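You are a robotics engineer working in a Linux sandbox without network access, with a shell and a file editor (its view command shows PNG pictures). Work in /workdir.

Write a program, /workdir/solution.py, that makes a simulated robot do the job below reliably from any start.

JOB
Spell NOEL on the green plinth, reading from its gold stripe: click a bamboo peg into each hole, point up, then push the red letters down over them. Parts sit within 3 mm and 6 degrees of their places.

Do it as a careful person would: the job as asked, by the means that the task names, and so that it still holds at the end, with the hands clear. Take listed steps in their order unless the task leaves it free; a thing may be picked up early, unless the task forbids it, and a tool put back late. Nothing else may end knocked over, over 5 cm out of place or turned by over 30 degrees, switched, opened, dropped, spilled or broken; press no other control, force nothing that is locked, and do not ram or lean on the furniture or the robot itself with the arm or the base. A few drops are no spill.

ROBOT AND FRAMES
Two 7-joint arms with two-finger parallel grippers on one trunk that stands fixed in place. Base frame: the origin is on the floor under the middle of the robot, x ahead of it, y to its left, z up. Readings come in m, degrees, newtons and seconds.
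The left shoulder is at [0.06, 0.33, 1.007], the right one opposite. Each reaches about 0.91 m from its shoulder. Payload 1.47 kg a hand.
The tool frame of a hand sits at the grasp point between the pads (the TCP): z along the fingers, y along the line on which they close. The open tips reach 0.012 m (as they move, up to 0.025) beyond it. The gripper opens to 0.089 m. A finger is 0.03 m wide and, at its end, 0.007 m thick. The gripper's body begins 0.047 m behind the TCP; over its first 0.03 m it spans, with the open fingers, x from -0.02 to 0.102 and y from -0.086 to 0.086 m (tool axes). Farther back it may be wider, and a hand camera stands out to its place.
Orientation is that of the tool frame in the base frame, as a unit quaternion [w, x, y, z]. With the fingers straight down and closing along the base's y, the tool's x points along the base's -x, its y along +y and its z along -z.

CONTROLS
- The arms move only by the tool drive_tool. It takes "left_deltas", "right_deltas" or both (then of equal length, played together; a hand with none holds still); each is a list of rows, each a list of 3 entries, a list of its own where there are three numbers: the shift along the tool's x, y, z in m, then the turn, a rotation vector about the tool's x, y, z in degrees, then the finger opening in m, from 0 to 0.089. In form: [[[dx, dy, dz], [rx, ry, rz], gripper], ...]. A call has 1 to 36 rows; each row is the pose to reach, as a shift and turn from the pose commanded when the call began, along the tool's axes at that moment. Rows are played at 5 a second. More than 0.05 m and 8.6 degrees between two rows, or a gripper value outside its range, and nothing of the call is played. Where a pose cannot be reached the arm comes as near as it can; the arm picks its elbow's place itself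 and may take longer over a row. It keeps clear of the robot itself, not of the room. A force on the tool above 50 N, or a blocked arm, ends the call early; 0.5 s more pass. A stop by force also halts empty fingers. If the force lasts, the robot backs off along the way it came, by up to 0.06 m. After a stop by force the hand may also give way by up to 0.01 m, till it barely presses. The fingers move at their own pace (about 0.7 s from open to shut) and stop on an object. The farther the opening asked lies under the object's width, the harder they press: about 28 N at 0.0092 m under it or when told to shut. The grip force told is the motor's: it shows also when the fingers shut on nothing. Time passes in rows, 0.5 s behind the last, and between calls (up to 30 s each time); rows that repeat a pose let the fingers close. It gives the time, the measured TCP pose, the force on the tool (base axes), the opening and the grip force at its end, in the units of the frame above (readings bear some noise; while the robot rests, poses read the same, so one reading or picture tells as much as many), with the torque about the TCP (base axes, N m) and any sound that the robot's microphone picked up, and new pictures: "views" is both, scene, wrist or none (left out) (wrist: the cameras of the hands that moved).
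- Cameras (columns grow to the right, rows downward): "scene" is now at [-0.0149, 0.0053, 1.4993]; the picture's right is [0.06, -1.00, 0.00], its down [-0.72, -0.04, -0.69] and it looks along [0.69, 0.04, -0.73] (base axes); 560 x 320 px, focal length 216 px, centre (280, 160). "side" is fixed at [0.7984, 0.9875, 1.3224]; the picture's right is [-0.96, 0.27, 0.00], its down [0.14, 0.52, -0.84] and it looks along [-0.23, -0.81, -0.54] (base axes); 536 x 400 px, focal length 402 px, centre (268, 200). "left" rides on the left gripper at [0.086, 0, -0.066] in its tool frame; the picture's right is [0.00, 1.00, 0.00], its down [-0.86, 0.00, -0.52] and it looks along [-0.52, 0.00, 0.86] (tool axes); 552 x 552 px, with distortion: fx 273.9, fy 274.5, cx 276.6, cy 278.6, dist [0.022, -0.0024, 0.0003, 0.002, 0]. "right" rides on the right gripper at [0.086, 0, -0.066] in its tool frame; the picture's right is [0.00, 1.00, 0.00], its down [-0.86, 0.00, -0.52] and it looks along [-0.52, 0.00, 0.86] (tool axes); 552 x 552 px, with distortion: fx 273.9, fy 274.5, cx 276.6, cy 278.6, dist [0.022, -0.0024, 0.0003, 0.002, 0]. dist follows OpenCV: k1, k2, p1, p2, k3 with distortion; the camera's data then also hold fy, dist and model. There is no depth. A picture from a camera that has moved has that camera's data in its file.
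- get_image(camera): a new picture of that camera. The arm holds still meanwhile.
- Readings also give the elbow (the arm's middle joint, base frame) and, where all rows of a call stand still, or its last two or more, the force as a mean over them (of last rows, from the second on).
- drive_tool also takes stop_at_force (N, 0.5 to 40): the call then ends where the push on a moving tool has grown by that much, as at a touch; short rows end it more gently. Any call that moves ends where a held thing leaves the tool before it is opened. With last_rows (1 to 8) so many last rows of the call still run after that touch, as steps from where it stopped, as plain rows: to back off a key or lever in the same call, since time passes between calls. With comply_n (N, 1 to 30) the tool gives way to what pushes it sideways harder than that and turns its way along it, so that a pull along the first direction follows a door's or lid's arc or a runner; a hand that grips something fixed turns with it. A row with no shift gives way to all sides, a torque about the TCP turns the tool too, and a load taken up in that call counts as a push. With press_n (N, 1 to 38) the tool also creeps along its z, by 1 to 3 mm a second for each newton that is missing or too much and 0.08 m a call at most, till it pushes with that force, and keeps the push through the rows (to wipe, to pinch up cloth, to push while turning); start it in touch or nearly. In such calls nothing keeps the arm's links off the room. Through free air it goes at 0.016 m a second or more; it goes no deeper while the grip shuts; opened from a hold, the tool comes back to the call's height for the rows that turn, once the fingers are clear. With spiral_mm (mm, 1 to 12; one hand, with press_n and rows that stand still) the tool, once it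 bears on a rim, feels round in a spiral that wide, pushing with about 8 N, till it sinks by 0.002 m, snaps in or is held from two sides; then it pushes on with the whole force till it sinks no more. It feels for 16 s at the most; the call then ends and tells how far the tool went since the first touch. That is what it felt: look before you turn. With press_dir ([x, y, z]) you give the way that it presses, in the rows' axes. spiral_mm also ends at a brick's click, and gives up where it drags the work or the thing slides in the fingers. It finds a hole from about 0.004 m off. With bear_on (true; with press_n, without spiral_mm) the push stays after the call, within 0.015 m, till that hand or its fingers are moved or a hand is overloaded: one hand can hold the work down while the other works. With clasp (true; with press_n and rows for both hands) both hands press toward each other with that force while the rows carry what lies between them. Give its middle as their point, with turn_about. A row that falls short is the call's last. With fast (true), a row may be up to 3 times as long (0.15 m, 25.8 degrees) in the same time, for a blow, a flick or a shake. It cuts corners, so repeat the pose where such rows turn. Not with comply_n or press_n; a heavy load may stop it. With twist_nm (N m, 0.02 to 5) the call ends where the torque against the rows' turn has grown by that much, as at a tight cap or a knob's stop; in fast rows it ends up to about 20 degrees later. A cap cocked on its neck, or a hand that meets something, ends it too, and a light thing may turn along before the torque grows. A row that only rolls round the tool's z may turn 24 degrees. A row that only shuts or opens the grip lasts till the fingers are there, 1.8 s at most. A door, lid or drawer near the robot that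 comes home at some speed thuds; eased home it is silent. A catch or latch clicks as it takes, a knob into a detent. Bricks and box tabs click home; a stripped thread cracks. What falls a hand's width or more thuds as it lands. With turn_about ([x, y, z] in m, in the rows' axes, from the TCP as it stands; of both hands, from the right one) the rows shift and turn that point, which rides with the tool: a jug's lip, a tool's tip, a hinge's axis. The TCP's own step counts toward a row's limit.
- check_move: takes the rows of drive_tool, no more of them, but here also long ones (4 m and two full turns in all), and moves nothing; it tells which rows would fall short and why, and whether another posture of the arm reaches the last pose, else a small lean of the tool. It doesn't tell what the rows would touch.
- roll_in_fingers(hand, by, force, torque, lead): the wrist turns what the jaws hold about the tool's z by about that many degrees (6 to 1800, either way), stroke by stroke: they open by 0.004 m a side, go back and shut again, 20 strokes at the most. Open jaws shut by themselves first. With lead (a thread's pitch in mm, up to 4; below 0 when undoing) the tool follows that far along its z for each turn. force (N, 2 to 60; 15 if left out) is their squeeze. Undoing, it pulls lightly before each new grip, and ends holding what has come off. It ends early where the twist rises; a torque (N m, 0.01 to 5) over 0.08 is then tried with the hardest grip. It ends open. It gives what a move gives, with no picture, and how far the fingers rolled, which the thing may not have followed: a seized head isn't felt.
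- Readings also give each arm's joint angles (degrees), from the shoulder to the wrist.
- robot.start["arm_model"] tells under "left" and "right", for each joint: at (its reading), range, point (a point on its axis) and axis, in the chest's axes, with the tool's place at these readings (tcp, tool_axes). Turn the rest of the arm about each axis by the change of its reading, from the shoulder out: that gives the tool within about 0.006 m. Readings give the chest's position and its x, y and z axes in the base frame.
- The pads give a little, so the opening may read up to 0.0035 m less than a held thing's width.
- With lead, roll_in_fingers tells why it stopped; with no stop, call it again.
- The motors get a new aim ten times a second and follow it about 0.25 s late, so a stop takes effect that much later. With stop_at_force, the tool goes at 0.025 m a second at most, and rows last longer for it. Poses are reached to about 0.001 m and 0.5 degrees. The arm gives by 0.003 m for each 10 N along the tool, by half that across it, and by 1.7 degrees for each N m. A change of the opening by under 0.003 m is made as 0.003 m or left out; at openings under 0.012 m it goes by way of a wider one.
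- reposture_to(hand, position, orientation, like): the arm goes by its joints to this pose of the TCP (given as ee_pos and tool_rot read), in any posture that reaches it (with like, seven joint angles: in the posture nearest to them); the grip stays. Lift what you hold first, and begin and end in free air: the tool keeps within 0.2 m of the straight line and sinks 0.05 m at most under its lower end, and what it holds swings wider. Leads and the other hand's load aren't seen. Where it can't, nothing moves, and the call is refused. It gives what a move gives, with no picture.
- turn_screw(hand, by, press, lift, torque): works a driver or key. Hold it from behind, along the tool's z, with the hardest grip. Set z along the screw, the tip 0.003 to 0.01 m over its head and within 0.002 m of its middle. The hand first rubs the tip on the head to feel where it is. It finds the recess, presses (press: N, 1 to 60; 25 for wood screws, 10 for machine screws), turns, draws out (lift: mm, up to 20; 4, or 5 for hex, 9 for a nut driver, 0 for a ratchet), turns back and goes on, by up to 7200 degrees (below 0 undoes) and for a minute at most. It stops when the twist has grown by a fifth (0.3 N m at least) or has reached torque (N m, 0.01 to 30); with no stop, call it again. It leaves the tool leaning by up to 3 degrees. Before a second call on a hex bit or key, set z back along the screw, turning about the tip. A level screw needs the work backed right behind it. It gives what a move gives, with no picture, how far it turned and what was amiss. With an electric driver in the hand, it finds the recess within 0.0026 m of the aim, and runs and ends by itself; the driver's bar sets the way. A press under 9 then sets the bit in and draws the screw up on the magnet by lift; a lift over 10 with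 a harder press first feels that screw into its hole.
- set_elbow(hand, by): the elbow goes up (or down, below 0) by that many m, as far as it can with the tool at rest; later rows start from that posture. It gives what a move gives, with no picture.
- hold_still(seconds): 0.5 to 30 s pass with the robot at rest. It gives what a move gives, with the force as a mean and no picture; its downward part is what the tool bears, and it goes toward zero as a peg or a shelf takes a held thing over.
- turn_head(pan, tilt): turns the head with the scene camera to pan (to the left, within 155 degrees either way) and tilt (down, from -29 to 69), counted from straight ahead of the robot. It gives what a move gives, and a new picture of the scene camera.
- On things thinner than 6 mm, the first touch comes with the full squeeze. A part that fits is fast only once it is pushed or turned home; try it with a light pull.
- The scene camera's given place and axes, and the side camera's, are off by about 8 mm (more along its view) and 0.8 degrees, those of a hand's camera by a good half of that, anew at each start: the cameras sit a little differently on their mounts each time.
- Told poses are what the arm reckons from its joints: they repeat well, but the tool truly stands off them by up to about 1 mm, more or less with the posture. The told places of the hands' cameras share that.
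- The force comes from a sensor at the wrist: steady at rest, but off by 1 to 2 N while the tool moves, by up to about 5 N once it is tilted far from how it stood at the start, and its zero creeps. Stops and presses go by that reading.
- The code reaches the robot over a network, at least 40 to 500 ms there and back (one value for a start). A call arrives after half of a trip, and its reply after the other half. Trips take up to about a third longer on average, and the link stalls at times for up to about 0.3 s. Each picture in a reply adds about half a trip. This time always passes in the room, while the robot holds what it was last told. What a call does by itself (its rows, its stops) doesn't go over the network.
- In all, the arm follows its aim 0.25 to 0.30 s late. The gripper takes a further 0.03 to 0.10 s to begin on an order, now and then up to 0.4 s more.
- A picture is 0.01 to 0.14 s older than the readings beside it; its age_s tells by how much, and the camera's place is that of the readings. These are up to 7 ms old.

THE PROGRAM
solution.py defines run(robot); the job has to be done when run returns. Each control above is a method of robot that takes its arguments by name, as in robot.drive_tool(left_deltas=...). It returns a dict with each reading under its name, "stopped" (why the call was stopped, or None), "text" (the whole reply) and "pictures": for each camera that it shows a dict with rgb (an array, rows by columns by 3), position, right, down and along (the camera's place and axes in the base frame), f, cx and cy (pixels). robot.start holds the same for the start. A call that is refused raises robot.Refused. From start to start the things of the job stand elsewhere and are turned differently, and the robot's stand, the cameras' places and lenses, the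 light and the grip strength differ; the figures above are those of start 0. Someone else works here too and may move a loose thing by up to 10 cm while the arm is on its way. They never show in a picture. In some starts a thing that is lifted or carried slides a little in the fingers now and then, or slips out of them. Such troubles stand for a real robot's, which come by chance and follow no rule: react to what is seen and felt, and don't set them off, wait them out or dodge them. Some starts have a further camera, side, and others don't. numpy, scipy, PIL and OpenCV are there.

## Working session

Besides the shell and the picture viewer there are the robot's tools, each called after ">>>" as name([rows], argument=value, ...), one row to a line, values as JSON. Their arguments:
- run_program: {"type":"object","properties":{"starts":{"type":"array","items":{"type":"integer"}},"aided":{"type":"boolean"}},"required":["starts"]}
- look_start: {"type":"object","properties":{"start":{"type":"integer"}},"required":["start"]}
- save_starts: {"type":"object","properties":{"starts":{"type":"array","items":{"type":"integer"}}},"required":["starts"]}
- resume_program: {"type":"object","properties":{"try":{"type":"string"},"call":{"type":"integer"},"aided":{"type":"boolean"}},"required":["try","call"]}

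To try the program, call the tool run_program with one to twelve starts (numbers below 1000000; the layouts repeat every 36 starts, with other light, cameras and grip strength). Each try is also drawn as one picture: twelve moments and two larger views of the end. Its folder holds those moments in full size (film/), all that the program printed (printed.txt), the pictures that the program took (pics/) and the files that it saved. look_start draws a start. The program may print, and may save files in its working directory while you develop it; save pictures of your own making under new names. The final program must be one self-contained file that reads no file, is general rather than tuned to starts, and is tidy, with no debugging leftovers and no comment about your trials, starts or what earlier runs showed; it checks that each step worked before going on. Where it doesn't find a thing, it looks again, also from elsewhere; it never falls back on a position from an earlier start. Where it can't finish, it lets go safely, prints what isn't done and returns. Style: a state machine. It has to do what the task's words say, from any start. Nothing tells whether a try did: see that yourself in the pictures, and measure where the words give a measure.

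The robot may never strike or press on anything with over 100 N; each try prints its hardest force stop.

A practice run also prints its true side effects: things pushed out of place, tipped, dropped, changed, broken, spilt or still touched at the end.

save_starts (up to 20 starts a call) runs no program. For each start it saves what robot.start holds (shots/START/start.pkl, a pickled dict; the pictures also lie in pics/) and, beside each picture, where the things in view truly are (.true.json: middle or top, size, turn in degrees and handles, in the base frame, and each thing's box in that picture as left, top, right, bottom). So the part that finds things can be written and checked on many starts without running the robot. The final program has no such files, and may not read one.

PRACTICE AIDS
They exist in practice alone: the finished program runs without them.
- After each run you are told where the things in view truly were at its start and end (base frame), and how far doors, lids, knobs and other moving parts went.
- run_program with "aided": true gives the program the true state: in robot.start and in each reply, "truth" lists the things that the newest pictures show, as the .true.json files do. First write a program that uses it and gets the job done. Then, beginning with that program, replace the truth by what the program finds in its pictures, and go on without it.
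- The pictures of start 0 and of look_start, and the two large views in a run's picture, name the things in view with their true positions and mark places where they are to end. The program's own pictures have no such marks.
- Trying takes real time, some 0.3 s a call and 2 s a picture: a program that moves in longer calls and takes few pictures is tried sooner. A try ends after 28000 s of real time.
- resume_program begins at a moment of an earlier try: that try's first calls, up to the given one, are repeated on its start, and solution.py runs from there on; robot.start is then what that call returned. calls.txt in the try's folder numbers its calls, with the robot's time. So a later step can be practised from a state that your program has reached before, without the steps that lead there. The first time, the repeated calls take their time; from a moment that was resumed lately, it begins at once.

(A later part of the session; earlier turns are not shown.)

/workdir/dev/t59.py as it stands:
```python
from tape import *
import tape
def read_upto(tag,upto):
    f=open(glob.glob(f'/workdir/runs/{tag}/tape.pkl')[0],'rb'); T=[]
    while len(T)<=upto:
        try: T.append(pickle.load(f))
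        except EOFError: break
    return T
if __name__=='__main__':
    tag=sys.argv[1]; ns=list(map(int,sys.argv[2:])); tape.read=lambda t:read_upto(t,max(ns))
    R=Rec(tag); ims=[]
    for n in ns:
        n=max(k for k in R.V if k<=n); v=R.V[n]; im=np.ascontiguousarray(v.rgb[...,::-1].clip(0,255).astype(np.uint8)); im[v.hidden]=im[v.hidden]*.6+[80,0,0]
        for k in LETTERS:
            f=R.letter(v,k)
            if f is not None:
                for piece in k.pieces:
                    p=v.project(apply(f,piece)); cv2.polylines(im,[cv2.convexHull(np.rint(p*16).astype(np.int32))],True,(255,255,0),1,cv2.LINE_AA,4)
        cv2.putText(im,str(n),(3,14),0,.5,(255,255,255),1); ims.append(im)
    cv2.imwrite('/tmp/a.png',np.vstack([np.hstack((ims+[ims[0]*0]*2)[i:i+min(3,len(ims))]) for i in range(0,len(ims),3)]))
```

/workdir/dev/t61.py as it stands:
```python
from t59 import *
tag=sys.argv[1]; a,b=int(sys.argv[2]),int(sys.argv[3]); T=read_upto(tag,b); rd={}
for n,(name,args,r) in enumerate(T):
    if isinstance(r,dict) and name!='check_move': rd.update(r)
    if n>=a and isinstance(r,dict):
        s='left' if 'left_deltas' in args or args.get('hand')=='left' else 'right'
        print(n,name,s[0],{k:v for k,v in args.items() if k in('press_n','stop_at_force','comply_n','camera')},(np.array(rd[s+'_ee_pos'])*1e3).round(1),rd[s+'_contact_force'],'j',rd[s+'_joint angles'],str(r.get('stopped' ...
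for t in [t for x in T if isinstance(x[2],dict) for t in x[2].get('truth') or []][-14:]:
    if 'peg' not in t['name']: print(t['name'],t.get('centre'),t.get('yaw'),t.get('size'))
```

>>> run_program(starts=[114,119,123,126,127,129,131,132,133,135,138,142], aided=true)

```text
start 114: the program ran to its end; ended at 614 s after 350 calls; force stops 0; side effects: none; picture: runs/038_start114/film.png
truly, at the start (base frame, m): tall letter n middle [0.479, 0.071, 0.807], turned 94.0 degrees; tall letter o middle [0.548, 0.377, 0.807], turned -126.0 degrees; tall letter e middle [0.569, -0.217, 0.807], turned 143.0 degrees; tall letter l middle [0.631, 0.426, 0.807], turned 132.0 degrees; bamboo peg middle [0.525, 0.25, 0.771], turned -90.0 degrees; bamboo peg middle [0.525, 0.21, 0.771], turned -90.0 degrees; bamboo peg middle [0.525, 0.17, 0.771], turned -90.0 degrees; bamboo peg middle [0.525, 0.13, 0.771], turned -90.0 degrees; bamboo peg middle [0.525, 0.09, 0.771], turned -90.0 degrees; bamboo peg middle [0.525, 0.05, 0.771], turned -90.0 degrees; bamboo peg middle [0.525, 0.01, 0.771], turned -90.0 degrees; sign kit board middle [0.585, 0.13, 0.752], turned -90.0 degrees; sign plinth middle [0.645, 0.13, 0.764], turned -90.0 degrees
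truly, at the end (base frame, m): tall letter n middle [0.644, 0.253, 0.831], turned -90.0 degrees; tall letter o middle [0.644, 0.171, 0.831], turned -90.0 degrees; tall letter e middle [0.645, 0.089, 0.831], turned -90.0 degrees; tall letter l middle [0.645, 0.007, 0.831], turned -89.0 degrees; bamboo peg middle [0.644, 0.278, 0.776], turned -91.0 degrees; bamboo peg middle [0.644, 0.228, 0.776], turned -89.0 degrees; bamboo peg middle [0.644, 0.171, 0.777], turned -89.0 degrees; bamboo peg middle [0.644, 0.109, 0.776], turned -97.0 degrees; bamboo peg middle [0.645, 0.077, 0.776], turned -29.0 degrees; bamboo peg middle [0.645, 0.029, 0.776], turned -59.0 degrees; bamboo peg middle [0.645, -0.012, 0.776], turned -29.0 degrees
t=614 calls=350 NOEL stands on its pegs.

start 119: the program ran to its end; ended at 722 s after 414 calls; force stops 0; side effects: none; picture: runs/038_start119/film.png
truly, at the start (base frame, m): tall letter n middle [0.742, -0.212, 0.807], turned 134.0 degrees; tall letter o middle [0.536, 0.031, 0.807], turned 89.0 degrees; tall letter e middle [0.616, -0.224, 0.807], turned 147.0 degrees; tall letter l middle [0.727, 0.371, 0.807], turned 141.0 degrees; bamboo peg middle [0.575, 0.2, 0.771], turned -90.0 degrees; bamboo peg middle [0.575, 0.16, 0.771], turned -90.0 degrees; bamboo peg middle [0.575, 0.12, 0.771], turned -90.0 degrees; bamboo peg middle [0.575, 0.08, 0.771], turned -90.0 degrees; bamboo peg middle [0.575, 0.04, 0.771], turned -90.0 degrees; bamboo peg middle [0.575, 0.0, 0.771], turned -90.0 degrees; bamboo peg middle [0.575, -0.04, 0.771], turned -90.0 degrees; sign kit board middle [0.635, 0.08, 0.752], turned -90.0 degrees
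truly, at the end (base frame, m): tall letter n middle [0.695, 0.201, 0.831], turned -90.0 degrees; tall letter o middle [0.696, 0.12, 0.831], turned 90.0 degrees; tall letter e middle [0.696, 0.038, 0.831], turned -90.0 degrees; tall letter l middle [0.696, -0.044, 0.831], turned -90.0 degrees; bamboo peg middle [0.696, 0.177, 0.776], turned -87.0 degrees; bamboo peg middle [0.696, 0.12, 0.776], turned -88.0 degrees; bamboo peg middle [0.696, 0.058, 0.776], turned -74.0 degrees; bamboo peg middle [0.696, 0.026, 0.776], turned 136.0 degrees; bamboo peg middle [0.696, -0.022, 0.776], turned -169.0 degrees; bamboo peg middle [0.696, -0.063, 0.776], turned -91.0 degrees
t=722 calls=414 CARRY: forced drop | CARRY: forced drop | NOEL stands on its pegs.

start 123: the program ran to its end; ended at 733 s after 461 calls; force stops 0; side effects: none; picture: runs/038_start123/film.png
truly, at the start (base frame, m): tall letter n middle [0.577, -0.249, 0.807], turned 43.0 degrees; tall letter o middle [0.554, 0.368, 0.807], turned 127.0 degrees; tall letter e middle [0.68, -0.236, 0.807], turned -152.0 degrees; tall letter l middle [0.637, 0.269, 0.807], turned 39.0 degrees; bamboo peg middle [0.575, 0.15, 0.771], turned -90.0 degrees; bamboo peg middle [0.575, 0.11, 0.771], turned -90.0 degrees; bamboo peg middle [0.575, 0.07, 0.771], turned -90.0 degrees; bamboo peg middle [0.575, 0.03, 0.771], turned -90.0 degrees; bamboo peg middle [0.575, -0.01, 0.771], turned -90.0 degrees; bamboo peg middle [0.575, -0.05, 0.771], turned -90.0 degrees; bamboo peg middle [0.575, -0.09, 0.771], turned -90.0 degrees; sign kit board middle [0.635, 0.03, 0.752], turned -90.0 degrees; sign plinth middle [0.695, 0.03, 0.764], turned -90.0 degrees
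truly, at the end (base frame, m): tall letter n middle [0.694, 0.153, 0.831], turned -90.0 degrees; tall letter o middle [0.695, 0.071, 0.831], turned 90.0 degrees; tall letter e middle [0.694, -0.01, 0.831], turned -90.0 degrees; tall letter l middle [0.694, -0.092, 0.831], turned -90.0 degrees; bamboo peg middle [0.694, 0.179, 0.776], turned -88.0 degrees; bamboo peg middle [0.694, 0.129, 0.776], turned -89.0 degrees; bamboo peg middle [0.694, 0.072, 0.776], turned -88.0 degrees; bamboo peg middle [0.694, 0.01, 0.776], turned -88.0 degrees; bamboo peg middle [0.694, -0.022, 0.776], turned -87.0 degrees; bamboo peg middle [0.694, -0.07, 0.776], turned -73.0 degrees; bamboo peg middle [0.695, -0.111, 0.776], turned -92.0 degrees
truly, parts that move: second pink pin box lid turns from 0 (shut) to 95 (open) degrees: -0 at the start, -0 to -0 on the way, -0 at the end
t=733 calls=461 The L has slid in the fingers. | The L does not go down over its pegs. | The L does not go down over its pegs. | The L has slid in the fingers. | The L does not go down over its pegs. | NOEL stands on its pegs.

start 126: the program ran to its end; ended at 928 s after 488 calls; force stops 0; side effects: sign n on the floor; picture: runs/038_start126/film.png
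truly, at the start (base frame, m): tall letter n middle [0.533, 0.055, 0.807], turned 86.0 degrees; tall letter o middle [0.498, 0.362, 0.807], turned -63.0 degrees; tall letter e middle [0.542, -0.182, 0.807], turned -20.0 degrees; tall letter l middle [0.588, 0.543, 0.807], turned -15.0 degrees; bamboo peg middle [0.475, 0.3, 0.771], turned -90.0 degrees; bamboo peg middle [0.475, 0.26, 0.771], turned -90.0 degrees; bamboo peg middle [0.475, 0.22, 0.771], turned -90.0 degrees; bamboo peg middle [0.475, 0.18, 0.771], turned -90.0 degrees; bamboo peg middle [0.475, 0.14, 0.771], turned -90.0 degrees; bamboo peg middle [0.475, 0.1, 0.771], turned -90.0 degrees; bamboo peg middle [0.475, 0.06, 0.771], turned -90.0 degrees; sign kit board middle [0.535, 0.18, 0.752], turned -90.0 degrees; sign plinth middle [0.595, 0.18, 0.764], turned -90.0 degrees; number one template middle [0.803, 0.366, 0.74], turned -90.0 degrees; letter x template middle [0.729, 0.543, 0.741], turned -90.0 degrees; number seven template middle [0.787, 0.421, 0.74], turned -98.0 degrees
truly, at the end (base frame, m): tall letter n middle [0.324, 0.197, 0.018], turned 37.0 degrees; tall letter o middle [0.595, 0.221, 0.831], turned -90.0 degrees; tall letter e middle [0.595, 0.139, 0.831], turned -90.0 degrees; tall letter l middle [0.595, 0.057, 0.831], turned -90.0 degrees; bamboo peg middle [0.595, 0.328, 0.776], turned -61.0 degrees; bamboo peg middle [0.595, 0.278, 0.776], turned -89.0 degrees; bamboo peg middle [0.595, 0.221, 0.776], turned -89.0 degrees; bamboo peg middle [0.595, 0.159, 0.776], turned -90.0 degrees; bamboo peg middle [0.595, 0.127, 0.776], turned -86.0 degrees; bamboo peg middle [0.595, 0.079, 0.776], turned -147.0 degrees; bamboo peg middle [0.595, 0.038, 0.776], turned -89.0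 degrees
t=928 calls=488 The peg has slid far in the fingers. | CARRY: forced drop | The N cannot be found. | Not done: the N is not on its pegs.

start 127: the program ran to its end; ended at 714 s after 407 calls; force stops 0; side effects: none; picture: runs/038_start127/film.png
truly, at the start (base frame, m): tall letter n middle [0.619, -0.156, 0.807], turned -117.0 degrees; tall letter o middle [0.578, 0.195, 0.807], turned 95.0 degrees; tall letter e middle [0.738, -0.23, 0.807], turned -106.0 degrees; tall letter l middle [0.755, 0.388, 0.807], turned 104.0 degrees; bamboo peg middle [0.625, 0.2, 0.771], turned -90.0 degrees; bamboo peg middle [0.625, 0.16, 0.771], turned -90.0 degrees; bamboo peg middle [0.625, 0.12, 0.771], turned -90.0 degrees; bamboo peg middle [0.625, 0.08, 0.771], turned -90.0 degrees; bamboo peg middle [0.625, 0.04, 0.771], turned -90.0 degrees; bamboo peg middle [0.625, 0.0, 0.771], turned -90.0 degrees; bamboo peg middle [0.625, -0.04, 0.771], turned -90.0 degrees; sign kit board middle [0.685, 0.08, 0.752], turned -90.0 degrees; sign plinth middle [0.745, 0.08, 0.764], turned -90.0 degrees
truly, at the end (base frame, m): tall letter n middle [0.745, 0.202, 0.831], turned -90.0 degrees; tall letter o middle [0.745, 0.12, 0.831], turned 90.0 degrees; tall letter e middle [0.745, 0.038, 0.831], turned -90.0 degrees; tall letter l middle [0.744, -0.045, 0.831], turned -90.0 degrees; bamboo peg middle [0.745, 0.227, 0.776], turned -14.0 degrees; bamboo peg middle [0.745, 0.177, 0.776], turned 1.0 degrees; bamboo peg middle [0.745, 0.12, 0.776], turned -120.0 degrees; bamboo peg middle [0.745, 0.058, 0.776], turned -90.0 degrees; bamboo peg middle [0.745, 0.026, 0.776], turned -61.0 degrees; bamboo peg middle [0.745, -0.022, 0.776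], turned -92.0 degrees; bamboo peg middle [0.744, -0.063, 0.776], turned -92.0 degrees
t=714 calls=407 CARRY: forced drop | The L has slid in the fingers. | There is no way on with the L as it sits in the fingers. | CARRY: forced drop | NOEL stands on its pegs.

start 129: the program ran to its end; ended at 1091 s after 533 calls; force stops 0; side effects: none; picture: runs/038_start129/film.png
truly, at the start (base frame, m): tall letter n middle [0.705, -0.284, 0.807], turned -98.0 degrees; tall letter o middle [0.641, 0.247, 0.807], turned 56.0 degrees; tall letter e middle [0.721, -0.096, 0.807], turned 89.0 degrees; tall letter l middle [0.712, 0.309, 0.807], turned -79.0 degrees; bamboo peg middle [0.675, 0.15, 0.771], turned -90.0 degrees; bamboo peg middle [0.675, 0.11, 0.771], turned -90.0 degrees; bamboo peg middle [0.675, 0.07, 0.771], turned -90.0 degrees; bamboo peg middle [0.675, 0.03, 0.771], turned -90.0 degrees; bamboo peg middle [0.675, -0.01, 0.771], turned -90.0 degrees; bamboo peg middle [0.675, -0.05, 0.771], turned -90.0 degrees; bamboo peg middle [0.675, -0.09, 0.771], turned -90.0 degrees; sign kit board middle [0.735, 0.03, 0.752], turned -90.0 degrees
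truly, at the end (base frame, m): tall letter n middle [0.794, 0.153, 0.831], turned -90.0 degrees; tall letter o middle [0.794, 0.071, 0.831], turned -87.0 degrees; tall letter e middle [0.794, -0.012, 0.831], turned -90.0 degrees; tall letter l middle [0.794, -0.094, 0.831], turned -90.0 degrees; bamboo peg middle [0.794, 0.178, 0.776], turned -118.0 degrees; bamboo peg middle [0.794, 0.128, 0.776], turned -87.0 degrees; bamboo peg middle [0.794, 0.071, 0.776], turned -82.0 degrees; bamboo peg middle [0.794, 0.009, 0.777], turned -95.0 degrees; bamboo peg middle [0.794, -0.023, 0.776], turned -59.0 degrees; bamboo peg middle [0.794, -0.071, 0.776], turned -80.0 degrees; bamboo peg middle [0.794, -0.112, 0.776], turned -89.0 degrees
t=1091 calls=533 CARRY: the right hand did not get there (out of reach) | The E has slid in the fingers. | CARRY: forced drop | The E has slid in the fingers. | The E has slid in the fingers. | CARRY: forced drop | The L has slid in the fingers. | NOEL stands on its pegs.

start 131: the program ran to its end; ended at 779 s after 384 calls; force stops 0; side effects: none; picture: runs/038_start131/film.png
truly, at the start (base frame, m): tall letter n middle [0.471, -0.3, 0.807], turned -105.0 degrees; tall letter o middle [0.572, 0.142, 0.807], turned 78.0 degrees; tall letter e middle [0.663, -0.279, 0.807], turned 112.0 degrees; tall letter l middle [0.67, 0.242, 0.807], turned 54.0 degrees; bamboo peg middle [0.525, 0.1, 0.771], turned -90.0 degrees; bamboo peg middle [0.525, 0.06, 0.771], turned -90.0 degrees; bamboo peg middle [0.525, 0.02, 0.771], turned -90.0 degrees; bamboo peg middle [0.525, -0.02, 0.771], turned -90.0 degrees; bamboo peg middle [0.525, -0.06, 0.771], turned -90.0 degrees; bamboo peg middle [0.525, -0.1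, 0.771], turned -90.0 degrees; bamboo peg middle [0.525, -0.14, 0.771], turned -90.0 degrees; sign kit board middle [0.585, -0.02, 0.752], turned -90.0 degrees; sign plinth middle [0.645, -0.02, 0.764], turned -90.0 degrees
truly, at the end (base frame, m): tall letter n middle [0.645, 0.103, 0.831], turned -90.0 degrees; tall letter o middle [0.645, 0.021, 0.831], turned 90.0 degrees; tall letter e middle [0.645, -0.062, 0.831], turned -90.0 degrees; tall letter l middle [0.646, -0.143, 0.831], turned -89.0 degrees; bamboo peg middle [0.645, 0.128, 0.776], turned -14.0 degrees; bamboo peg middle [0.645, 0.078, 0.777], turned -90.0 degrees; bamboo peg middle [0.645, 0.021, 0.776], turned -90.0 degrees; bamboo peg middle [0.645, -0.041, 0.776], turned -89.0 degrees; bamboo peg middle [0.645, -0.073, 0.776], turned -89.0 degrees; bamboo peg middle [0.645, -0.121, 0.776], turned -90.0 degrees; bamboo peg middle [0.645, -0.162, 0.776], turned -120.0 degrees
truly, parts that move: second pink pin box lid turns from 0 (shut) to 95 (open) degrees: -0 at the start, -0 to -0 on the way, -0 at the end
t=779 calls=384 CARRY: forced drop | CARRY: forced drop | The L has slid in the fingers. | NOEL stands on its pegs.

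start 132: the program ran to its end; ended at 741 s after 389 calls; force stops 0; side effects: none; picture: runs/038_start132/film.png
truly, at the start (base frame, m): tall letter n middle [0.787, -0.181, 0.807], turned 136.0 degrees; tall letter o middle [0.676, 0.176, 0.807], turned 76.0 degrees; tall letter e middle [0.701, -0.153, 0.807], turned 171.0 degrees; tall letter l middle [0.666, 0.354, 0.807], turned -100.0 degrees; bamboo peg middle [0.625, 0.25, 0.771], turned -90.0 degrees; bamboo peg middle [0.625, 0.21, 0.771], turned -90.0 degrees; bamboo peg middle [0.625, 0.17, 0.771], turned -90.0 degrees; bamboo peg middle [0.625, 0.13, 0.771], turned -90.0 degrees; bamboo peg middle [0.625, 0.09, 0.771], turned -90.0 degrees; bamboo peg middle [0.625, 0.05, 0.771], turned -90.0 degrees; bamboo peg middle [0.625, 0.01, 0.771], turned -90.0 degrees
truly, at the end (base frame, m): tall letter n middle [0.745, 0.252, 0.831], turned -90.0 degrees; tall letter o middle [0.745, 0.17, 0.831], turned 90.0 degrees; tall letter e middle [0.745, 0.088, 0.831], turned -90.0 degrees; tall letter l middle [0.745, 0.006, 0.831], turned -90.0 degrees; bamboo peg middle [0.745, 0.277, 0.776], turned -90.0 degrees; bamboo peg middle [0.745, 0.227, 0.776], turned -117.0 degrees; bamboo peg middle [0.745, 0.17, 0.776], turned -90.0 degrees; bamboo peg middle [0.745, 0.108, 0.776], turned -104.0 degrees; bamboo peg middle [0.745, 0.076, 0.776], turned -88.0 degrees; bamboo peg middle [0.745, 0.028, 0.777], turned -89.0 degrees; bamboo peg middle [0.745, -0.013, 0.777], turned -93.0 degrees
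t=741 calls=389 CARRY: forced drop | CARRY: forced drop | NOEL stands on its pegs.

start 133: the program ran to its end; ended at 966 s after 569 calls; force stops 0; side effects: none; picture: runs/038_start133/film.png
truly, at the start (base frame, m): tall letter n middle [0.619, -0.145, 0.807], turned 4.0 degrees; tall letter o middle [0.52, 0.576, 0.775], turned -94.0 degrees; tall letter e middle [0.647, -0.312, 0.755], turned -14.0 degrees; tall letter l middle [0.558, 0.402, 0.807], turned 88.0 degrees; bamboo peg middle [0.525, 0.25, 0.771], turned -90.0 degrees; bamboo peg middle [0.525, 0.21, 0.771], turned -90.0 degrees; bamboo peg middle [0.525, 0.17, 0.771], turned -90.0 degrees; bamboo peg middle [0.525, 0.13, 0.771], turned -90.0 degrees; bamboo peg middle [0.525, 0.09, 0.771], turned -90.0 degrees; bamboo peg middle [0.525, 0.05, 0.771], turned -90.0 degrees; bamboo peg middle [0.525, 0.01, 0.771], turned -90.0 degrees; sign kit board middle [0.585, 0.13, 0.752], turned -90.0 degrees; sign plinth middle [0.645, 0.13, 0.764], turned -90.0 degrees
truly, at the end (base frame, m): tall letter n middle [0.646, 0.253, 0.831], turned -90.0 degrees; tall letter o middle [0.646, 0.171, 0.831], turned -90.0 degrees; tall letter e middle [0.646, 0.089, 0.831], turned -90.0 degrees; tall letter l middle [0.646, 0.007, 0.831], turned -90.0 degrees; bamboo peg middle [0.646, 0.278, 0.776], turned -90.0 degrees; bamboo peg middle [0.646, 0.228, 0.776], turned -89.0 degrees; bamboo peg middle [0.646, 0.171, 0.776], turned -89.0 degrees; bamboo peg middle [0.646, 0.109, 0.776], turned -96.0 degrees; bamboo peg middle [0.646, 0.077, 0.776], turned -87.0 degrees; bamboo peg middle [0.646, 0.029, 0.777], turned -88.0 degrees; bamboo peg middle [0.646, -0.012, 0.777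], turned -89.0 degrees
t=966 calls=569 CARRY: forced drop | CARRY: forced drop | Not done: the O does not sit quite right; the E does not sit quite right.

start 135: the program ran to its end; ended at 882 s after 477 calls; force stops 0; side effects: none; picture: runs/038_start135/film.png
truly, at the start (base frame, m): tall letter n middle [0.581, -0.277, 0.807], turned -46.0 degrees; tall letter o middle [0.629, 0.133, 0.807], turned -92.0 degrees; tall letter e middle [0.701, -0.281, 0.807], turned 35.0 degrees; tall letter l middle [0.632, 0.271, 0.807], turned 127.0 degrees; bamboo peg middle [0.575, 0.15, 0.771], turned -90.0 degrees; bamboo peg middle [0.575, 0.11, 0.771], turned -90.0 degrees; bamboo peg middle [0.575, 0.07, 0.771], turned -90.0 degrees; bamboo peg middle [0.575, 0.03, 0.771], turned -90.0 degrees; bamboo peg middle [0.575, -0.01, 0.771], turned -90.0 degrees; bamboo peg middle [0.575, -0.05, 0.771], turned -90.0 degrees; bamboo peg middle [0.575, -0.09, 0.771], turned -90.0 degrees; sign kit board middle [0.635, 0.03, 0.752], turned -90.0 degrees; sign plinth middle [0.695, 0.03, 0.764], turned -90.0 degrees
truly, at the end (base frame, m): tall letter n middle [0.694, 0.153, 0.831], turned -90.0 degrees; tall letter o middle [0.694, 0.071, 0.831], turned -90.0 degrees; tall letter e middle [0.694, -0.011, 0.831], turned -90.0 degrees; tall letter l middle [0.695, -0.094, 0.831], turned -90.0 degrees; bamboo peg middle [0.694, 0.178, 0.776], turned 168.0 degrees; bamboo peg middle [0.694, 0.009, 0.776], turned -130.0 degrees; bamboo peg middle [0.694, 0.128, 0.776], turned -89.0 degrees; bamboo peg middle [0.694, 0.071, 0.776], turned -91.0 degrees; bamboo peg middle [0.694, -0.023, 0.776], turned -89.0 degrees; bamboo peg middle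 [0.694, -0.071, 0.776], turned -75.0 degrees; bamboo peg middle [0.694, -0.112, 0.776], turned -91.0 degrees
truly, parts that move: second pink pin box lid turns from 0 (shut) to 95 (open) degrees: -0 at the start, -0 to -0 on the way, -0 at the end
t=882 calls=477 ENTER_HOLE: the left hand did not get there (out of reach) | There is no way on with the peg as it sits in the fingers. | PUT_AWAY: the left hand did not get there (out of reach) | CARRY: forced drop | CARRY: forced drop | NOEL stands on its pegs.

start 138: the program ran to its end; ended at 705 s after 398 calls; force stops 0; side effects: none; picture: runs/038_start138/film.png
truly, at the start (base frame, m): tall letter n middle [0.719, -0.061, 0.807], turned 150.0 degrees; tall letter o middle [0.756, 0.549, 0.807], turned 47.0 degrees; tall letter e middle [0.652, -0.163, 0.807], turned -115.0 degrees; tall letter l middle [0.765, 0.477, 0.807], turned 8.0 degrees; bamboo peg middle [0.625, 0.3, 0.771], turned -90.0 degrees; bamboo peg middle [0.625, 0.26, 0.771], turned -90.0 degrees; bamboo peg middle [0.625, 0.22, 0.771], turned -90.0 degrees; bamboo peg middle [0.625, 0.18, 0.771], turned -90.0 degrees; bamboo peg middle [0.625, 0.14, 0.771], turned -90.0 degrees; bamboo peg middle [0.625, 0.1, 0.771], turned -90.0 degrees; bamboo peg middle [0.625, 0.06, 0.771], turned -90.0 degrees; sign kit board middle [0.685, 0.18, 0.752], turned -90.0 degrees; sign plinth middle [0.745, 0.18, 0.764], turned -90.0 degrees
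truly, at the end (base frame, m): tall letter n middle [0.745, 0.303, 0.831], turned -90.0 degrees; tall letter o middle [0.744, 0.22, 0.831], turned -90.0 degrees; tall letter e middle [0.744, 0.138, 0.831], turned -90.0 degrees; tall letter l middle [0.744, 0.057, 0.831], turned -90.0 degrees; bamboo peg middle [0.745, 0.328, 0.776], turned -90.0 degrees; bamboo peg middle [0.745, 0.278, 0.776], turned -90.0 degrees; bamboo peg middle [0.745, 0.22, 0.776], turned -89.0 degrees; bamboo peg middle [0.744, 0.158, 0.776], turned -88.0 degrees; bamboo peg middle [0.744, 0.126, 0.777], turned -89.0 degrees; bamboo peg middle [0.744, 0.079, 0.776], turned -75.0 degrees; bamboo peg middle [0.744, 0.038, 0.776], turned -88.0 degrees
t=705 calls=398 CARRY: forced drop | CARRY: forced drop | NOEL stands on its pegs.

start 142: the program ran to its end; ended at 998 s after 544 calls; force stops 0; side effects: none; picture: runs/038_start142/film.png
truly, at the start (base frame, m): tall letter n middle [0.578, -0.07, 0.807], turned 71.0 degrees; tall letter o middle [0.586, 0.383, 0.807], turned 125.0 degrees; tall letter e middle [0.673, 0.008, 0.807], turned 105.0 degrees; tall letter l middle [0.679, 0.373, 0.807], turned -162.0 degrees; bamboo peg middle [0.625, 0.2, 0.771], turned -90.0 degrees; bamboo peg middle [0.625, 0.16, 0.771], turned -90.0 degrees; bamboo peg middle [0.625, 0.12, 0.771], turned -90.0 degrees; bamboo peg middle [0.625, 0.08, 0.771], turned -90.0 degrees; bamboo peg middle [0.625, 0.04, 0.771], turned -90.0 degrees; bamboo peg middle [0.625, 0.0, 0.771], turned -90.0 degrees; bamboo peg middle [0.625, -0.04, 0.771], turned -90.0 degrees; sign kit board middle [0.685, 0.08, 0.752], turned -90.0 degrees; sign plinth middle [0.745, 0.08, 0.764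], turned -90.0 degrees
truly, at the end (base frame, m): tall letter n middle [0.744, 0.204, 0.831], turned -90.0 degrees; tall letter o middle [0.744, 0.121, 0.831], turned -90.0 degrees; tall letter e middle [0.745, 0.039, 0.831], turned -90.0 degrees; tall letter l middle [0.744, -0.043, 0.831], turned -90.0 degrees; bamboo peg middle [0.744, 0.228, 0.777], turned -88.0 degrees; bamboo peg middle [0.744, 0.178, 0.777], turned -88.0 degrees; bamboo peg middle [0.744, 0.121, 0.777], turned -88.0 degrees; bamboo peg middle [0.744, 0.059, 0.776], turned -88.0 degrees; bamboo peg middle [0.744, 0.027, 0.776], turned 45.0 degrees; bamboo peg middle [0.744, -0.021, 0.776], turned 44.0 degrees; bamboo peg middle [0.744, -0.062, 0.776], turned -75.0 degrees
t=998 calls=544 CARRY: the left hand did not get there (stopped in row 8 (left hand): the held thing left the tool; the comman | CARRY: forced drop | CARRY: forced drop | NOEL stands on its pegs.
```

```bash
cd /workdir; grep -B8 -A12 "FORCED DROP" runs/038_start126/log.txt | cut -c1-170 | head -40; echo; grep -B12 -A22 "slid far" runs/038_start126/log.txt | cut -c1-170; echo ==== 133; grep -A60 -m1 INSPECT_SIGN runs/038_start133/log.txt | cut -c1-170 | head -64; grep plinth runs/038_start133/log.txt
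```

```text
    measure O misfit 0.001 err [-0.5, 0.4, 0.6] yaw 89/-90.0 tilt 0/0
    after [-0.0, -0.0, 0.0] err [-0.2, -0.3, 1.1] yaw 90/-90.0 tilt 0/0 True
538s [293] CHOOSE
    MOVE N left 0/116 > 0/-87 from [125.0, -61.9, 31.0] to [-123.0, -0.0, 55.0] lean 0 rows 35
538s [293] APPROACH
    measure N misfit 0.0 err [0.4, -0.0, 1.1] yaw 86/86.0 tilt 0/0
547s [297] GRIP
    w 18.4
  !! FORCED DROP N 25 56
    [301] drive_tool {'heard': 'thud'}
  !! CARRY: forced drop
566s [304] RECOVER
566s [304] PUT_AWAY
566s [304] CHOOSE
566s [304] FIND_LETTERS
    [312] reposture_to REFUSED it found no way there; nothing moved
    [315] reposture_to REFUSED it found no way there; nothing moved
    [317] reposture_to REFUSED it found no way there; nothing moved
    [320] reposture_to REFUSED it found no way there; nothing moved
    O [-41.0, -0.0, 55.0] err [-0.2, -0.3, 1.1] yaw 90/-90.0 tilt 0/0
    E [361.6, -53.5, 30.7] err [-0.3, 0.0, 0.9] yaw -21/-20.0 tilt 0/0

    depth 19.4 clicked thumb tool 1 err [-3.3, 1.1, 0.7] tilt 1/0
357s [204] LET_GO
358s [205] CHOOSE
    MOVE peg right 0/137 > 0/145 from [120.0, -120.0, 14.0] to [142.0, -0.0, 26.0] lean 0 rows 11
358s [205] APPROACH
    measure peg misfit 0.054 err [-0.0, -0.4, 1.1] tilt 0/0
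378s [215] GRIP
    w 7.9
382s [217] CARRY
386s [218] CHECK_GRIP
386s [218] AIM_PEG
    locate_end [9.4, 3.1, 7.4] 0.000
  !! The peg has slid far in the fingers.
    aimed err [-0.1, 0.4, 0.9] tilt 0/0
386s [219] PUT_AWAY
    [221] drive_tool {'stopped': 'row 6 (right hand): the force on the tool changed by as much as was asked; the '}
395s [223] CHOOSE
395s [223] FIND_PEGS
420s [235] CHOOSE
420s [235] FIND_PEGS
    loose [239.5, -131.6, 13.7] heading -144 err [-0.6, 0.0, 0.8] tilt 0/0
420s [235] CHOOSE
    MOVE peg left 14/69 > 15/55 from [239.5, -131.6, 13.7] to [142.0, -0.0, 26.0] lean 0 rows 13
420s [235] APPROACH
    measure peg misfit 0.0 err [0.2, -0.6, 0.8] tilt 0/0
438s [241] GRIP
    w 7.9
442s [243] CARRY
446s [244] CHECK_GRIP
446s [244] AIM_PEG
    locate_end [0.9, 0.3, -1.0] 0.938
    locate_hole [0.2, 1.4, 0.0] 0.964
    aimed err [0.4, -1.5, 1.2] tilt 0/1
446s [245] ENTER_HOLE
    [247] drive_tool {'stopped': 'row 10 (left hand): the force on the tool changed by as much as was asked; the '}
==== 133
760s [436] INSPECT_SIGN
    measure E misfit 0.016 err [-2.1, 0.3, 0.5] yaw -90/-90.0 tilt 2/0
    measure L misfit 0.008 err [0.6, 0.9, -0.4] yaw -91/-90.0 tilt 1/0
    measure N misfit 0.013 err [-1.5, -0.7, -0.9] yaw -90/-90.0 tilt 1/0
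    measure O misfit 0.008 err [-1.4, 0.3, 0.6] yaw 88/-91.0 tilt 1/0
    N [-123.5, -1.1, 55.4] err [-1.5, -0.7, -0.9] yaw -90/-90.0 tilt 1/0
    O [-42.5, -2.0, 56.9] err [-1.4, 0.3, 0.6] yaw 88/-91.0 tilt 1/0
    E [40.4, -1.7, 56.8] err [-2.1, 0.3, 0.5] yaw -90/-90.0 tilt 2/0
    L [121.9, 0.0, 56.0] err [0.6, 0.9, -0.4] yaw -91/-90.0 tilt 1/0
778s [446] CHOOSE
    MOVE O left W 0/135 > 0/135 from [-42.6, -3.2, 56.9] to [-42.6, -3.2, 56.9] lean 0 rows 1
778s [446] APPROACH
786s [451] PRESS_LETTER
    [453] drive_tool {'stopped': 'row 11 (left hand): the force on the tool changed by as much as was asked; the '}
    off [2.8, -1.4, -19.5] [0.0, 1.4, 4.3] w 0.0
798s [457] LET_GO
    measure O misfit 0.009 err [-0.2, -0.1, -1.1] yaw 90/-90.0 tilt 1/0
    after [0.0, -0.0, 0.0] err [-0.4, -1.2, -1.3] yaw 90/-90.0 tilt 0/0 True
799s [460] CHOOSE
    MOVE E left W 0/142 > 0/142 from [40.0, -3.0, 56.8] to [40.0, -3.0, 56.8] lean 0 rows 1
799s [460] APPROACH
804s [465] PRESS_LETTER
    [467] drive_tool {'stopped': 'row 10 (left hand): the force on the tool changed by as much as was asked; the '}
    off [3.2, -1.3, -18.2] [0.0, 1.0, 4.2] w 0.0
815s [471] LET_GO
    measure E misfit 0.015 err [-0.9, 0.4, -0.0] yaw -90/-90.0 tilt 1/0
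    after [0.0, -0.0, 0.0] err [-0.4, -1.2, -1.3] yaw -90/-90.0 tilt 0/0 True
816s [474] CHOOSE
816s [474] INSPECT_SIGN
    measure E misfit 0.011 err [-0.0, -0.3, 0.2] yaw -90/-90.0 tilt 1/0
    measure L misfit 0.005 err [2.1, 0.7, -0.4] yaw -90/-90.0 tilt 0/0
    measure N misfit 0.006 err [-0.1, 0.6, -0.3] yaw -90/-90.0 tilt 1/0
    measure O misfit 0.005 err [-0.4, -0.1, 0.5] yaw 89/-90.0 tilt 1/0
    N [-123.8, 0.4, 56.0] err [-0.1, 0.6, -0.3] yaw -90/-90.0 tilt 1/0
    O [-42.1, 0.0, 56.8] err [-0.4, -0.1, 0.5] yaw 89/-90.0 tilt 1/0
    E [40.1, 0.4, 56.5] err [-0.0, -0.3, 0.2] yaw -90/-90.0 tilt 1/0
    L [122.1, 1.5, 55.9] err [2.1, 0.7, -0.4] yaw -90/-90.0 tilt 0/0
841s [487] CHOOSE
    MOVE O left W 0/135 > 0/135 from [-42.2, -0.9, 56.8] to [-42.2, -0.9, 56.8] lean 0 rows 1
841s [487] APPROACH
847s [492] PRESS_LETTER
    [494] drive_tool {'stopped': 'row 11 (left hand): the force on the tool changed by as much as was asked; the '}
    off [0.7, -0.7, -15.5] [0.6, 0.8, 3.6] w 0.0
859s [498] LET_GO
    measure O misfit 0.007 err [-0.1, -0.1, -1.1] yaw 90/-90.0 tilt 1/0
    after [0.0, -0.0, 0.0] err [-0.4, -1.2, -1.3] yaw 90/-90.0 tilt 0/0 True
860s [501] CHOOSE
    MOVE E left W 0/142 > 0/142 from [39.7, -0.6, 56.5] to [39.7, -0.6, 56.5] lean 0 rows 1
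860s [501] APPROACH
866s [507] PRESS_LETTER
    [510] drive_tool {'stopped': 'row 8 (left hand): the force on the tool changed by as much as was asked; the c'}
    off [0.9, -1.8, -18.8] [0.0, 1.0, 4.4] w 0.0
878s [514] LET_GO
    measure E misfit 0.013 err [-0.9, 1.3, 0.3] yaw -90/-90.0 tilt 2/0
    after [0.0, -0.0, 0.0] err [-0.4, -0.2, -1.3] yaw -90/-90.0 tilt 0/0 True
879s [517] CHOOSE
879s [517] INSPECT_SIGN
    measure E misfit 0.012 err [-0.2, 0.7, 0.4] yaw -90/-90.0 tilt 1/0
    measure L misfit 0.006 err [1.1, 0.7, -0.1] yaw -90/-90.0 tilt 0/0
    measure N misfit 0.006 err [0.0, 0.5, -0.0] yaw -90/-90.0 tilt 1/0
    measure O misfit 0.006 err [-0.3, 0.8, 0.6] yaw 88/-90.0 tilt 1/0
    plinth [645.6, 129.8, 774.7] -89.99 pegs 7 [0.645, 0.13, 0.764]
```

```bash
cd /workdir; grep -B14 -A22 "ENTER_HOLE: the left" runs/038_start135/log.txt | cut -c1-190; echo ==== 123; grep -B10 -A50 -m1 "L has slid" runs/038_start123/log.txt | cut -c1-200; echo === 129; grep -B8 -A10 "out of reach" runs/038_start129/log.txt | cut -c1-190
```

```text
124s [59] LET_GO
125s [60] CHOOSE
    MOVE peg left 0/-142 > 0/-147 from [-80.0, -120.0, 14.0] to [-98.0, 0.0, 26.0] lean 0 rows 11
125s [60] APPROACH
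    measure peg misfit 0.475 err [-0.6, 0.5, 1.2] tilt 0/0
136s [66] GRIP
    w 7.9
141s [68] CARRY
145s [69] CHECK_GRIP
145s [69] AIM_PEG
    locate_end [9.4, 0.8, 7.0] 0.896
    locate_hole [-1.2, 2.6, 0.0] 0.167
    aimed err [4.6, -0.2, 5.4] tilt 15/0
145s [70] ENTER_HOLE
  !! ENTER_HOLE: the left hand did not get there (out of reach)
163s [82] RECOVER
  !! There is no way on with the peg as it sits in the fingers.
    cpu 8.2
163s [82] PUT_AWAY
    [83] drive_tool {'stopped': 'row 3 (left hand): the force on the tool changed by as much as was asked; the c'}
  !! PUT_AWAY: the left hand did not get there (out of reach)
179s [88] RECOVER
179s [88] CHOOSE
179s [88] FIND_PEGS
206s [99] CHOOSE
206s [99] FIND_PEGS
    locate_end [2.5, -3.4, 4.0] 0.328
    locate_end [2.5, -3.4, 4.0] 0.419
    locate_end [3.4, 3.7, -2.9] 0.777
    locate_end [3.3, 3.0, -2.3] 0.781
    locate_end [0.0, -3.4, 0.4] 0.182
    locate_end [1.6, -2.4, 0.7] 0.254
    locate_end [-1.0, -3.2, -0.4] 0.114
    locate_end [1.1, -3.8, 0.1] 0.186
    locate_end [-3.8, 4.3, 0.6] -0.036
    locate_end [-3.8, 4.3, 0.6] -0.051
    locate_end [4.2, -3.9, -1.1] 0.000
==== 123
    after [-0.0, 0.0, 0.0] err [0.4, -0.4, 1.1] yaw -90/-90.0 tilt 0/0 True
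462s [285] CHOOSE
    MOVE L left 29/58 > 30/-66 from [-239.1, -58.0, 31.3] to [123.0, 0.0, 55.0] lean 0 rows 23
462s [285] APPROACH
    measure L misfit 0.0 err [-0.2, 0.2, 1.4] yaw 40/39.0 tilt 0/0
477s [294] GRIP
    w 17.8
482s [296] CARRY
488s [297] CHECK_GRIP
    slip foot [-0.0, 5.4, -4.5] angle -0.7 fit err [-0.7, 5.5, -3.5] yaw -90/-89.0 tilt 0/0 nominal err [-0.7, 0.8, 1.0] yaw -90/-89.0 tilt 0/0
  !! The L has slid in the fingers.
    MOVE L left 29/-62 > 30/-66 from [118.3, -62.0, 82.6] to [123.0, 0.0, 55.0] lean 0 rows 1
488s [299] CARRY
490s [300] CHECK_GRIP
    slip foot [0.0, 0.2, -0.7] angle 1.1 fit err [-1.0, 6.6, -4.5] yaw -90/-90.0 tilt 1/1 nominal err [-1.0, 5.4, -3.8] yaw -90/-90.0 tilt 0/1
490s [302] PUSH_LETTER
    [305] drive_tool {'stopped': 'row 8 (left hand): the force on the tool changed by as much as was asked; the c'}
    [306] drive_tool {'stopped': 'row 5 (left hand): the force on the tool changed by as much as was asked; the c'}
    [307] drive_tool {'stopped': 'row 5 (left hand): the force on the tool changed by as much as was asked; the c'}
    [308] drive_tool {'stopped': 'row 5 (left hand): the force on the tool changed by as much as was asked; the c'}
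  !! The L does not go down over its pegs.
    slip foot [-0.0, 0.8, -1.3] angle 0.5 fit err [0.1, 6.7, -4.2] yaw -90/-90.0 tilt 1/1 nominal err [0.1, 5.4, -2.9] yaw -90/-90.0 tilt 0/1
    off [-62.5, 0.6, 32.9] [0.2, 0.0, 0.4] w 17.8
    MOVE L left 30/-62 > 30/-66 from [122.5, -62.0, 87.0] to [123.0, 0.0, 55.0] lean 0 rows 1
508s [315] CARRY
510s [316] CHECK_GRIP
    slip foot [0.0, 0.2, -1.1] angle 0.6 fit err [0.1, 6.5, -4.0] yaw -90/-90.0 tilt 1/1 nominal err [0.1, 5.7, -2.9] yaw -90/-90.0 tilt 0/1
510s [318] PUSH_LETTER
    [321] drive_tool {'stopped': 'row 8 (left hand): the force on the tool changed by as much as was asked; the c'}
    [322] drive_tool {'stopped': 'row 5 (left hand): the force on the tool changed by as much as was asked; the c'}
    [323] drive_tool {'stopped': 'row 5 (left hand): the force on the tool changed by as much as was asked; the c'}
    [324] drive_tool {'stopped': 'row 5 (left hand): the force on the tool changed by as much as was asked; the c'}
  !! The L does not go down over its pegs.
    slip foot [0.0, -2.0, 0.8] angle 0.6 fit err [-0.4, 4.4, -3.1] yaw -90/-89.0 tilt 0/0 nominal err [-0.4, 5.8, -3.9] yaw -90/-89.0 tilt 0/0
    off [24.9, -357.5, 56.1] [0.0, 0.1, 0.2] w 17.8
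    MOVE L left 30/-62 > 30/-66 from [124.2, -62.0, 87.0] to [-235.0, -80.0, 31.0] lean 0 rows 9
531s [333] CARRY
535s [335] CHECK_GRIP
    slip foot [1.0, -1.7, 1.1] angle -0.4 fit err [-1.8, 2.2, -1.1] yaw -60/-59.0 tilt 1/0 nominal err [-3.0, 4.3, -2.2] yaw -60/-59.0 tilt 0/0
535s [337] SET_DOWN
    off [-0.2, 0.9, -3.4] [0.0, 0.0, 0.2] w 17.8
542s [341] LET_GO
    measure L misfit 0.0 err [0.1, 1.3, 0.9] yaw -59/-60.0 tilt 0/0
    after [-357.9, -77.9, -24.2] err [0.1, 1.3, 0.9] yaw -59/-60.0 tilt 0/0 False
546s [345] CHOOSE
546s [345] INSPECT_PEGS
    measure peg misfit 0.047 err [-1.7, -0.2, 1.4] tilt 0/0
    measure peg misfit 0.035 err [-0.5, -0.7, -0.3] tilt 0/0
    measure peg misfit 0.0 err [-0.5, 0.8, 0.9] tilt 0/0
    measure peg misfit 0.058 err [-0.8, 0.5, 1.1] tilt 0/1
560s [353] CHOOSE
    MOVE L left 14/-58 > 15/-60 from [-234.9, -77.9, 30.8] to [123.0, -4.8, 54.8] lean 5 rows 9
560s [353] APPROACH
    measure L misfit 0.0 err [1.7, 0.3, 0.8] yaw -59/-60.0 tilt 0/0
575s [361] GRIP
    w 17.8
581s [363] CARRY
585s [364] CHECK_GRIP
    slip foot [0.4, 3.9, -4.9] angle 1.4 fit err [0.2, 3.5, -3.3] yaw -90/-90.0 tilt 5/5 nominal err [-0.2, -1.7, 1.6] yaw -90/-90.0 tilt 5/5
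  !! The L has slid in the fingers.
    MOVE L left 15/-57 > 14/-59 from [117.8, -66.4, 81.9] to [123.0, -4.8, 54.8] lean 5 rows 1
=== 129
    measure peg misfit 0.102 err [-2.0, -0.3, -1.0] tilt 0/0
557s [265] CHOOSE
    MOVE E right 15/74 > 15/-49 from [125.6, -73.8, 30.9] to [180.0, -76.0, 31.0] lean 0 rows 20
557s [265] APPROACH
    measure E misfit 0.0 err [2.6, 1.4, 0.7] yaw 88/88.0 tilt 0/0
572s [272] GRIP
    w 17.7
580s [274] CARRY
  !! CARRY: the right hand did not get there (out of reach)
589s [278] RECOVER
    slip foot [-18.2, 10.8, -29.8] angle -7.4 fit err [-3.7, 5.8, 8.8] yaw -30/-30.0 tilt 6/1 nominal err [8.4, -1.4, 38.9] yaw -30/-30.0 tilt 2/1
  !! The E has slid in the fingers.
    MOVE E right 16/-49 > 22/-51 from [176.0, -80.6, 40.0] to [180.0, -76.0, 31.0] lean 0 rows 2
592s [281] CARRY
  !! CARRY: the right hand did not get there (out of reach)
597s [285] RECOVER
    slip foot [6.1, -3.6, -6.4] angle 3.5 fit err [-1.7, 2.2, 1.2] yaw -30/-30.0 tilt 3/4 nominal err [-4.9, 4.1, 7.8] yaw -30/-30.0 tilt 1/4
  !! The E has slid in the fingers.
    MOVE E right 22/-50 > 18/-49 from [182.5, -77.6, 35.4] to [180.0, -76.0, 31.0] lean 0 rows 2
597s [287] CARRY
600s [288] CHECK_GRIP
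    slip foot [0.6, -0.4, -0.4] angle 0.5 fit err [-0.6, 1.7, 0.5] yaw -30/-30.0 tilt 1/1 nominal err [-0.8, 1.9, 0.8] yaw -30/-30.0 tilt 0/1
600s [290] SET_DOWN
    [292] drive_tool {'stopped': 'row 14 (right hand): the force on the tool changed by as much as was asked; the'}
    off [0.6, 0.6, 0.7] [-0.8, 0.2, 1.2] w 17.7
```

```bash
cd /workdir/dev; python3 t59.py 038_start135 65 70; cp /tmp/a.png /tmp/b.png; python3 t59.py 038_start126 219;  cp /tmp/a.png /tmp/c.png; python3 t59.py 038_start123 298 299 365; python3 -c "
import cv2,numpy as np
cv2.imwrite('/tmp/a.png',np.vstack([np.hstack([cv2.imread('/tmp/b.png'),cv2.imread('/tmp/c.png')]),cv2.imread('/tmp/a.png')]))"; python3 t61.py 038_start135 70 88 | cut -c1-220
```

```text
70 get_image r {'camera': 'left'} [ 586.7 -417.6  964.2] [0.5, -0.2, -0.5] j [-15.5, 11.3, -9.2, 110.3, 46.2, 65.9, 127.8]  
71 drive_tool l {} [696.4 131.7 819.2] [-0.2, 0.0, -0.3] j [15.5, 73.3, -4.7, 24.0, 11.6, 95.5, -151.6]  
72 hold_still r {} [ 586.7 -417.6  964.2] [0.5, -0.1, -0.4] j [-15.5, 11.3, -9.2, 110.3, 46.2, 65.9, 127.8]  
73 drive_tool l {} [696.4 131.5 819.1] [-0.4, 0.0, -0.2] j [15.6, 73.1, -4.8, 24.3, 11.6, 95.3, -151.7]  
74 hold_still r {} [ 586.7 -417.6  964.2] [0.5, -0.1, -0.5] j [-15.5, 11.3, -9.2, 110.3, 46.2, 65.9, 127.8]  
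75 drive_tool l {'stop_at_force': 3} [695.7 131.4 817.7] [-0.3, -0.1, -0.2] j [14.8, 73.6, -1.0, 23.7, 8.3, 95.6, -150.9]  
76 drive_tool l {'press_n': 4, 'comply_n': 3} [695.  132.2 816.1] [-1.4, 0.2, 4.4] j [14.8, 72.3, -1.1, 26.4, 8.3, 94.4, -151.2]  
77 hold_still r {} [ 586.6 -417.6  964.3] [0.6, 0.0, -0.1] j [-15.5, 11.3, -9.2, 110.3, 46.2, 65.9, 127.8]  
78 drive_tool l {} [696.  131.9 818.6] [-0.2, -0.1, -0.1] j [14.6, 75.3, -0.6, 20.3, 7.9, 97.1, -150.7]  
79 drive_tool l {} [696.  131.8 818.9] [-0.3, -0.3, -0.4] j [14.6, 75.3, -0.6, 20.3, 7.9, 97.1, -150.7]  
80 hold_still r {} [ 586.7 -417.6  964.2] [0.5, 0.1, -0.2] j [-15.5, 11.3, -9.2, 110.3, 46.2, 65.9, 127.8]  
81 drive_tool l {} [695.9 132.1 821.1] [0.0, -0.2, -0.1] j [14.6, 75.2, -0.6, 20.1, 8.0, 97.3, -150.2]  
82 hold_still r {} [ 586.7 -417.6  964.2] [0.5, 0.2, -0.5] j [-15.5, 11.3, -9.2, 110.3, 46.2, 65.9, 127.8]  
83 drive_tool l {'stop_at_force': 3} [695.2 132.2 815.6] [-0.2, 0.0, 0.6] j [13.7, 70.1, 2.9, 30.4, 4.7, 92.1, -150.0] row 3 (left hand): the force on the tool changed by as much 
84 drive_tool l {} [695.2 132.2 815.5] [-0.4, -0.2, -0.1] j [13.7, 70.1, 2.9, 30.4, 4.7, 92.1, -150.0]  
85 drive_tool l {} [695.1 133.3 823.5] [-0.3, -0.1, -0.2] j [13.7, 70.4, 3.0, 28.7, 4.6, 93.6, -149.9]  
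86 hold_still r {} [ 586.7 -417.6  964.2] [0.3, 0.1, -0.4] j [-15.5, 11.3, -9.2, 110.3, 46.2, 65.9, 127.8]  
87 drive_tool l {} [695.3 133.1 828.2] [-0.3, 0.1, -0.4] j [13.9, 75.5, 3.1, 18.4, 4.5, 98.6, -149.5]  
88 hold_still r {} [ 586.7 -417.6  964.2] [0.4, 0.1, -0.2] j [-15.5, 11.3, -9.2, 110.3, 46.2, 65.9, 127.8]  
tall letter e [0.701, -0.281, 0.807] 35.0 [0.07, 0.03, 0.11]
tall letter l [0.632, 0.271, 0.807] 127.0 [0.07, 0.03, 0.11]
sign plinth [0.695, 0.03, 0.764] -90.0 [0.35, 0.06, 0.024]
sign kit board [0.635, 0.03, 0.752] -90.0 [0.74, 0.24, 0.024]
number one template [0.903, 0.216, 0.74] -90.0 [0.04, 0.068, 0.001]
set square [0.886, 0.141, 0.741] -178.0 [0.162, 0.162, 0.002]
foam letter b [0.883, 0.006, 0.761] 171.0 [0.076, 0.049, 0.043]
```

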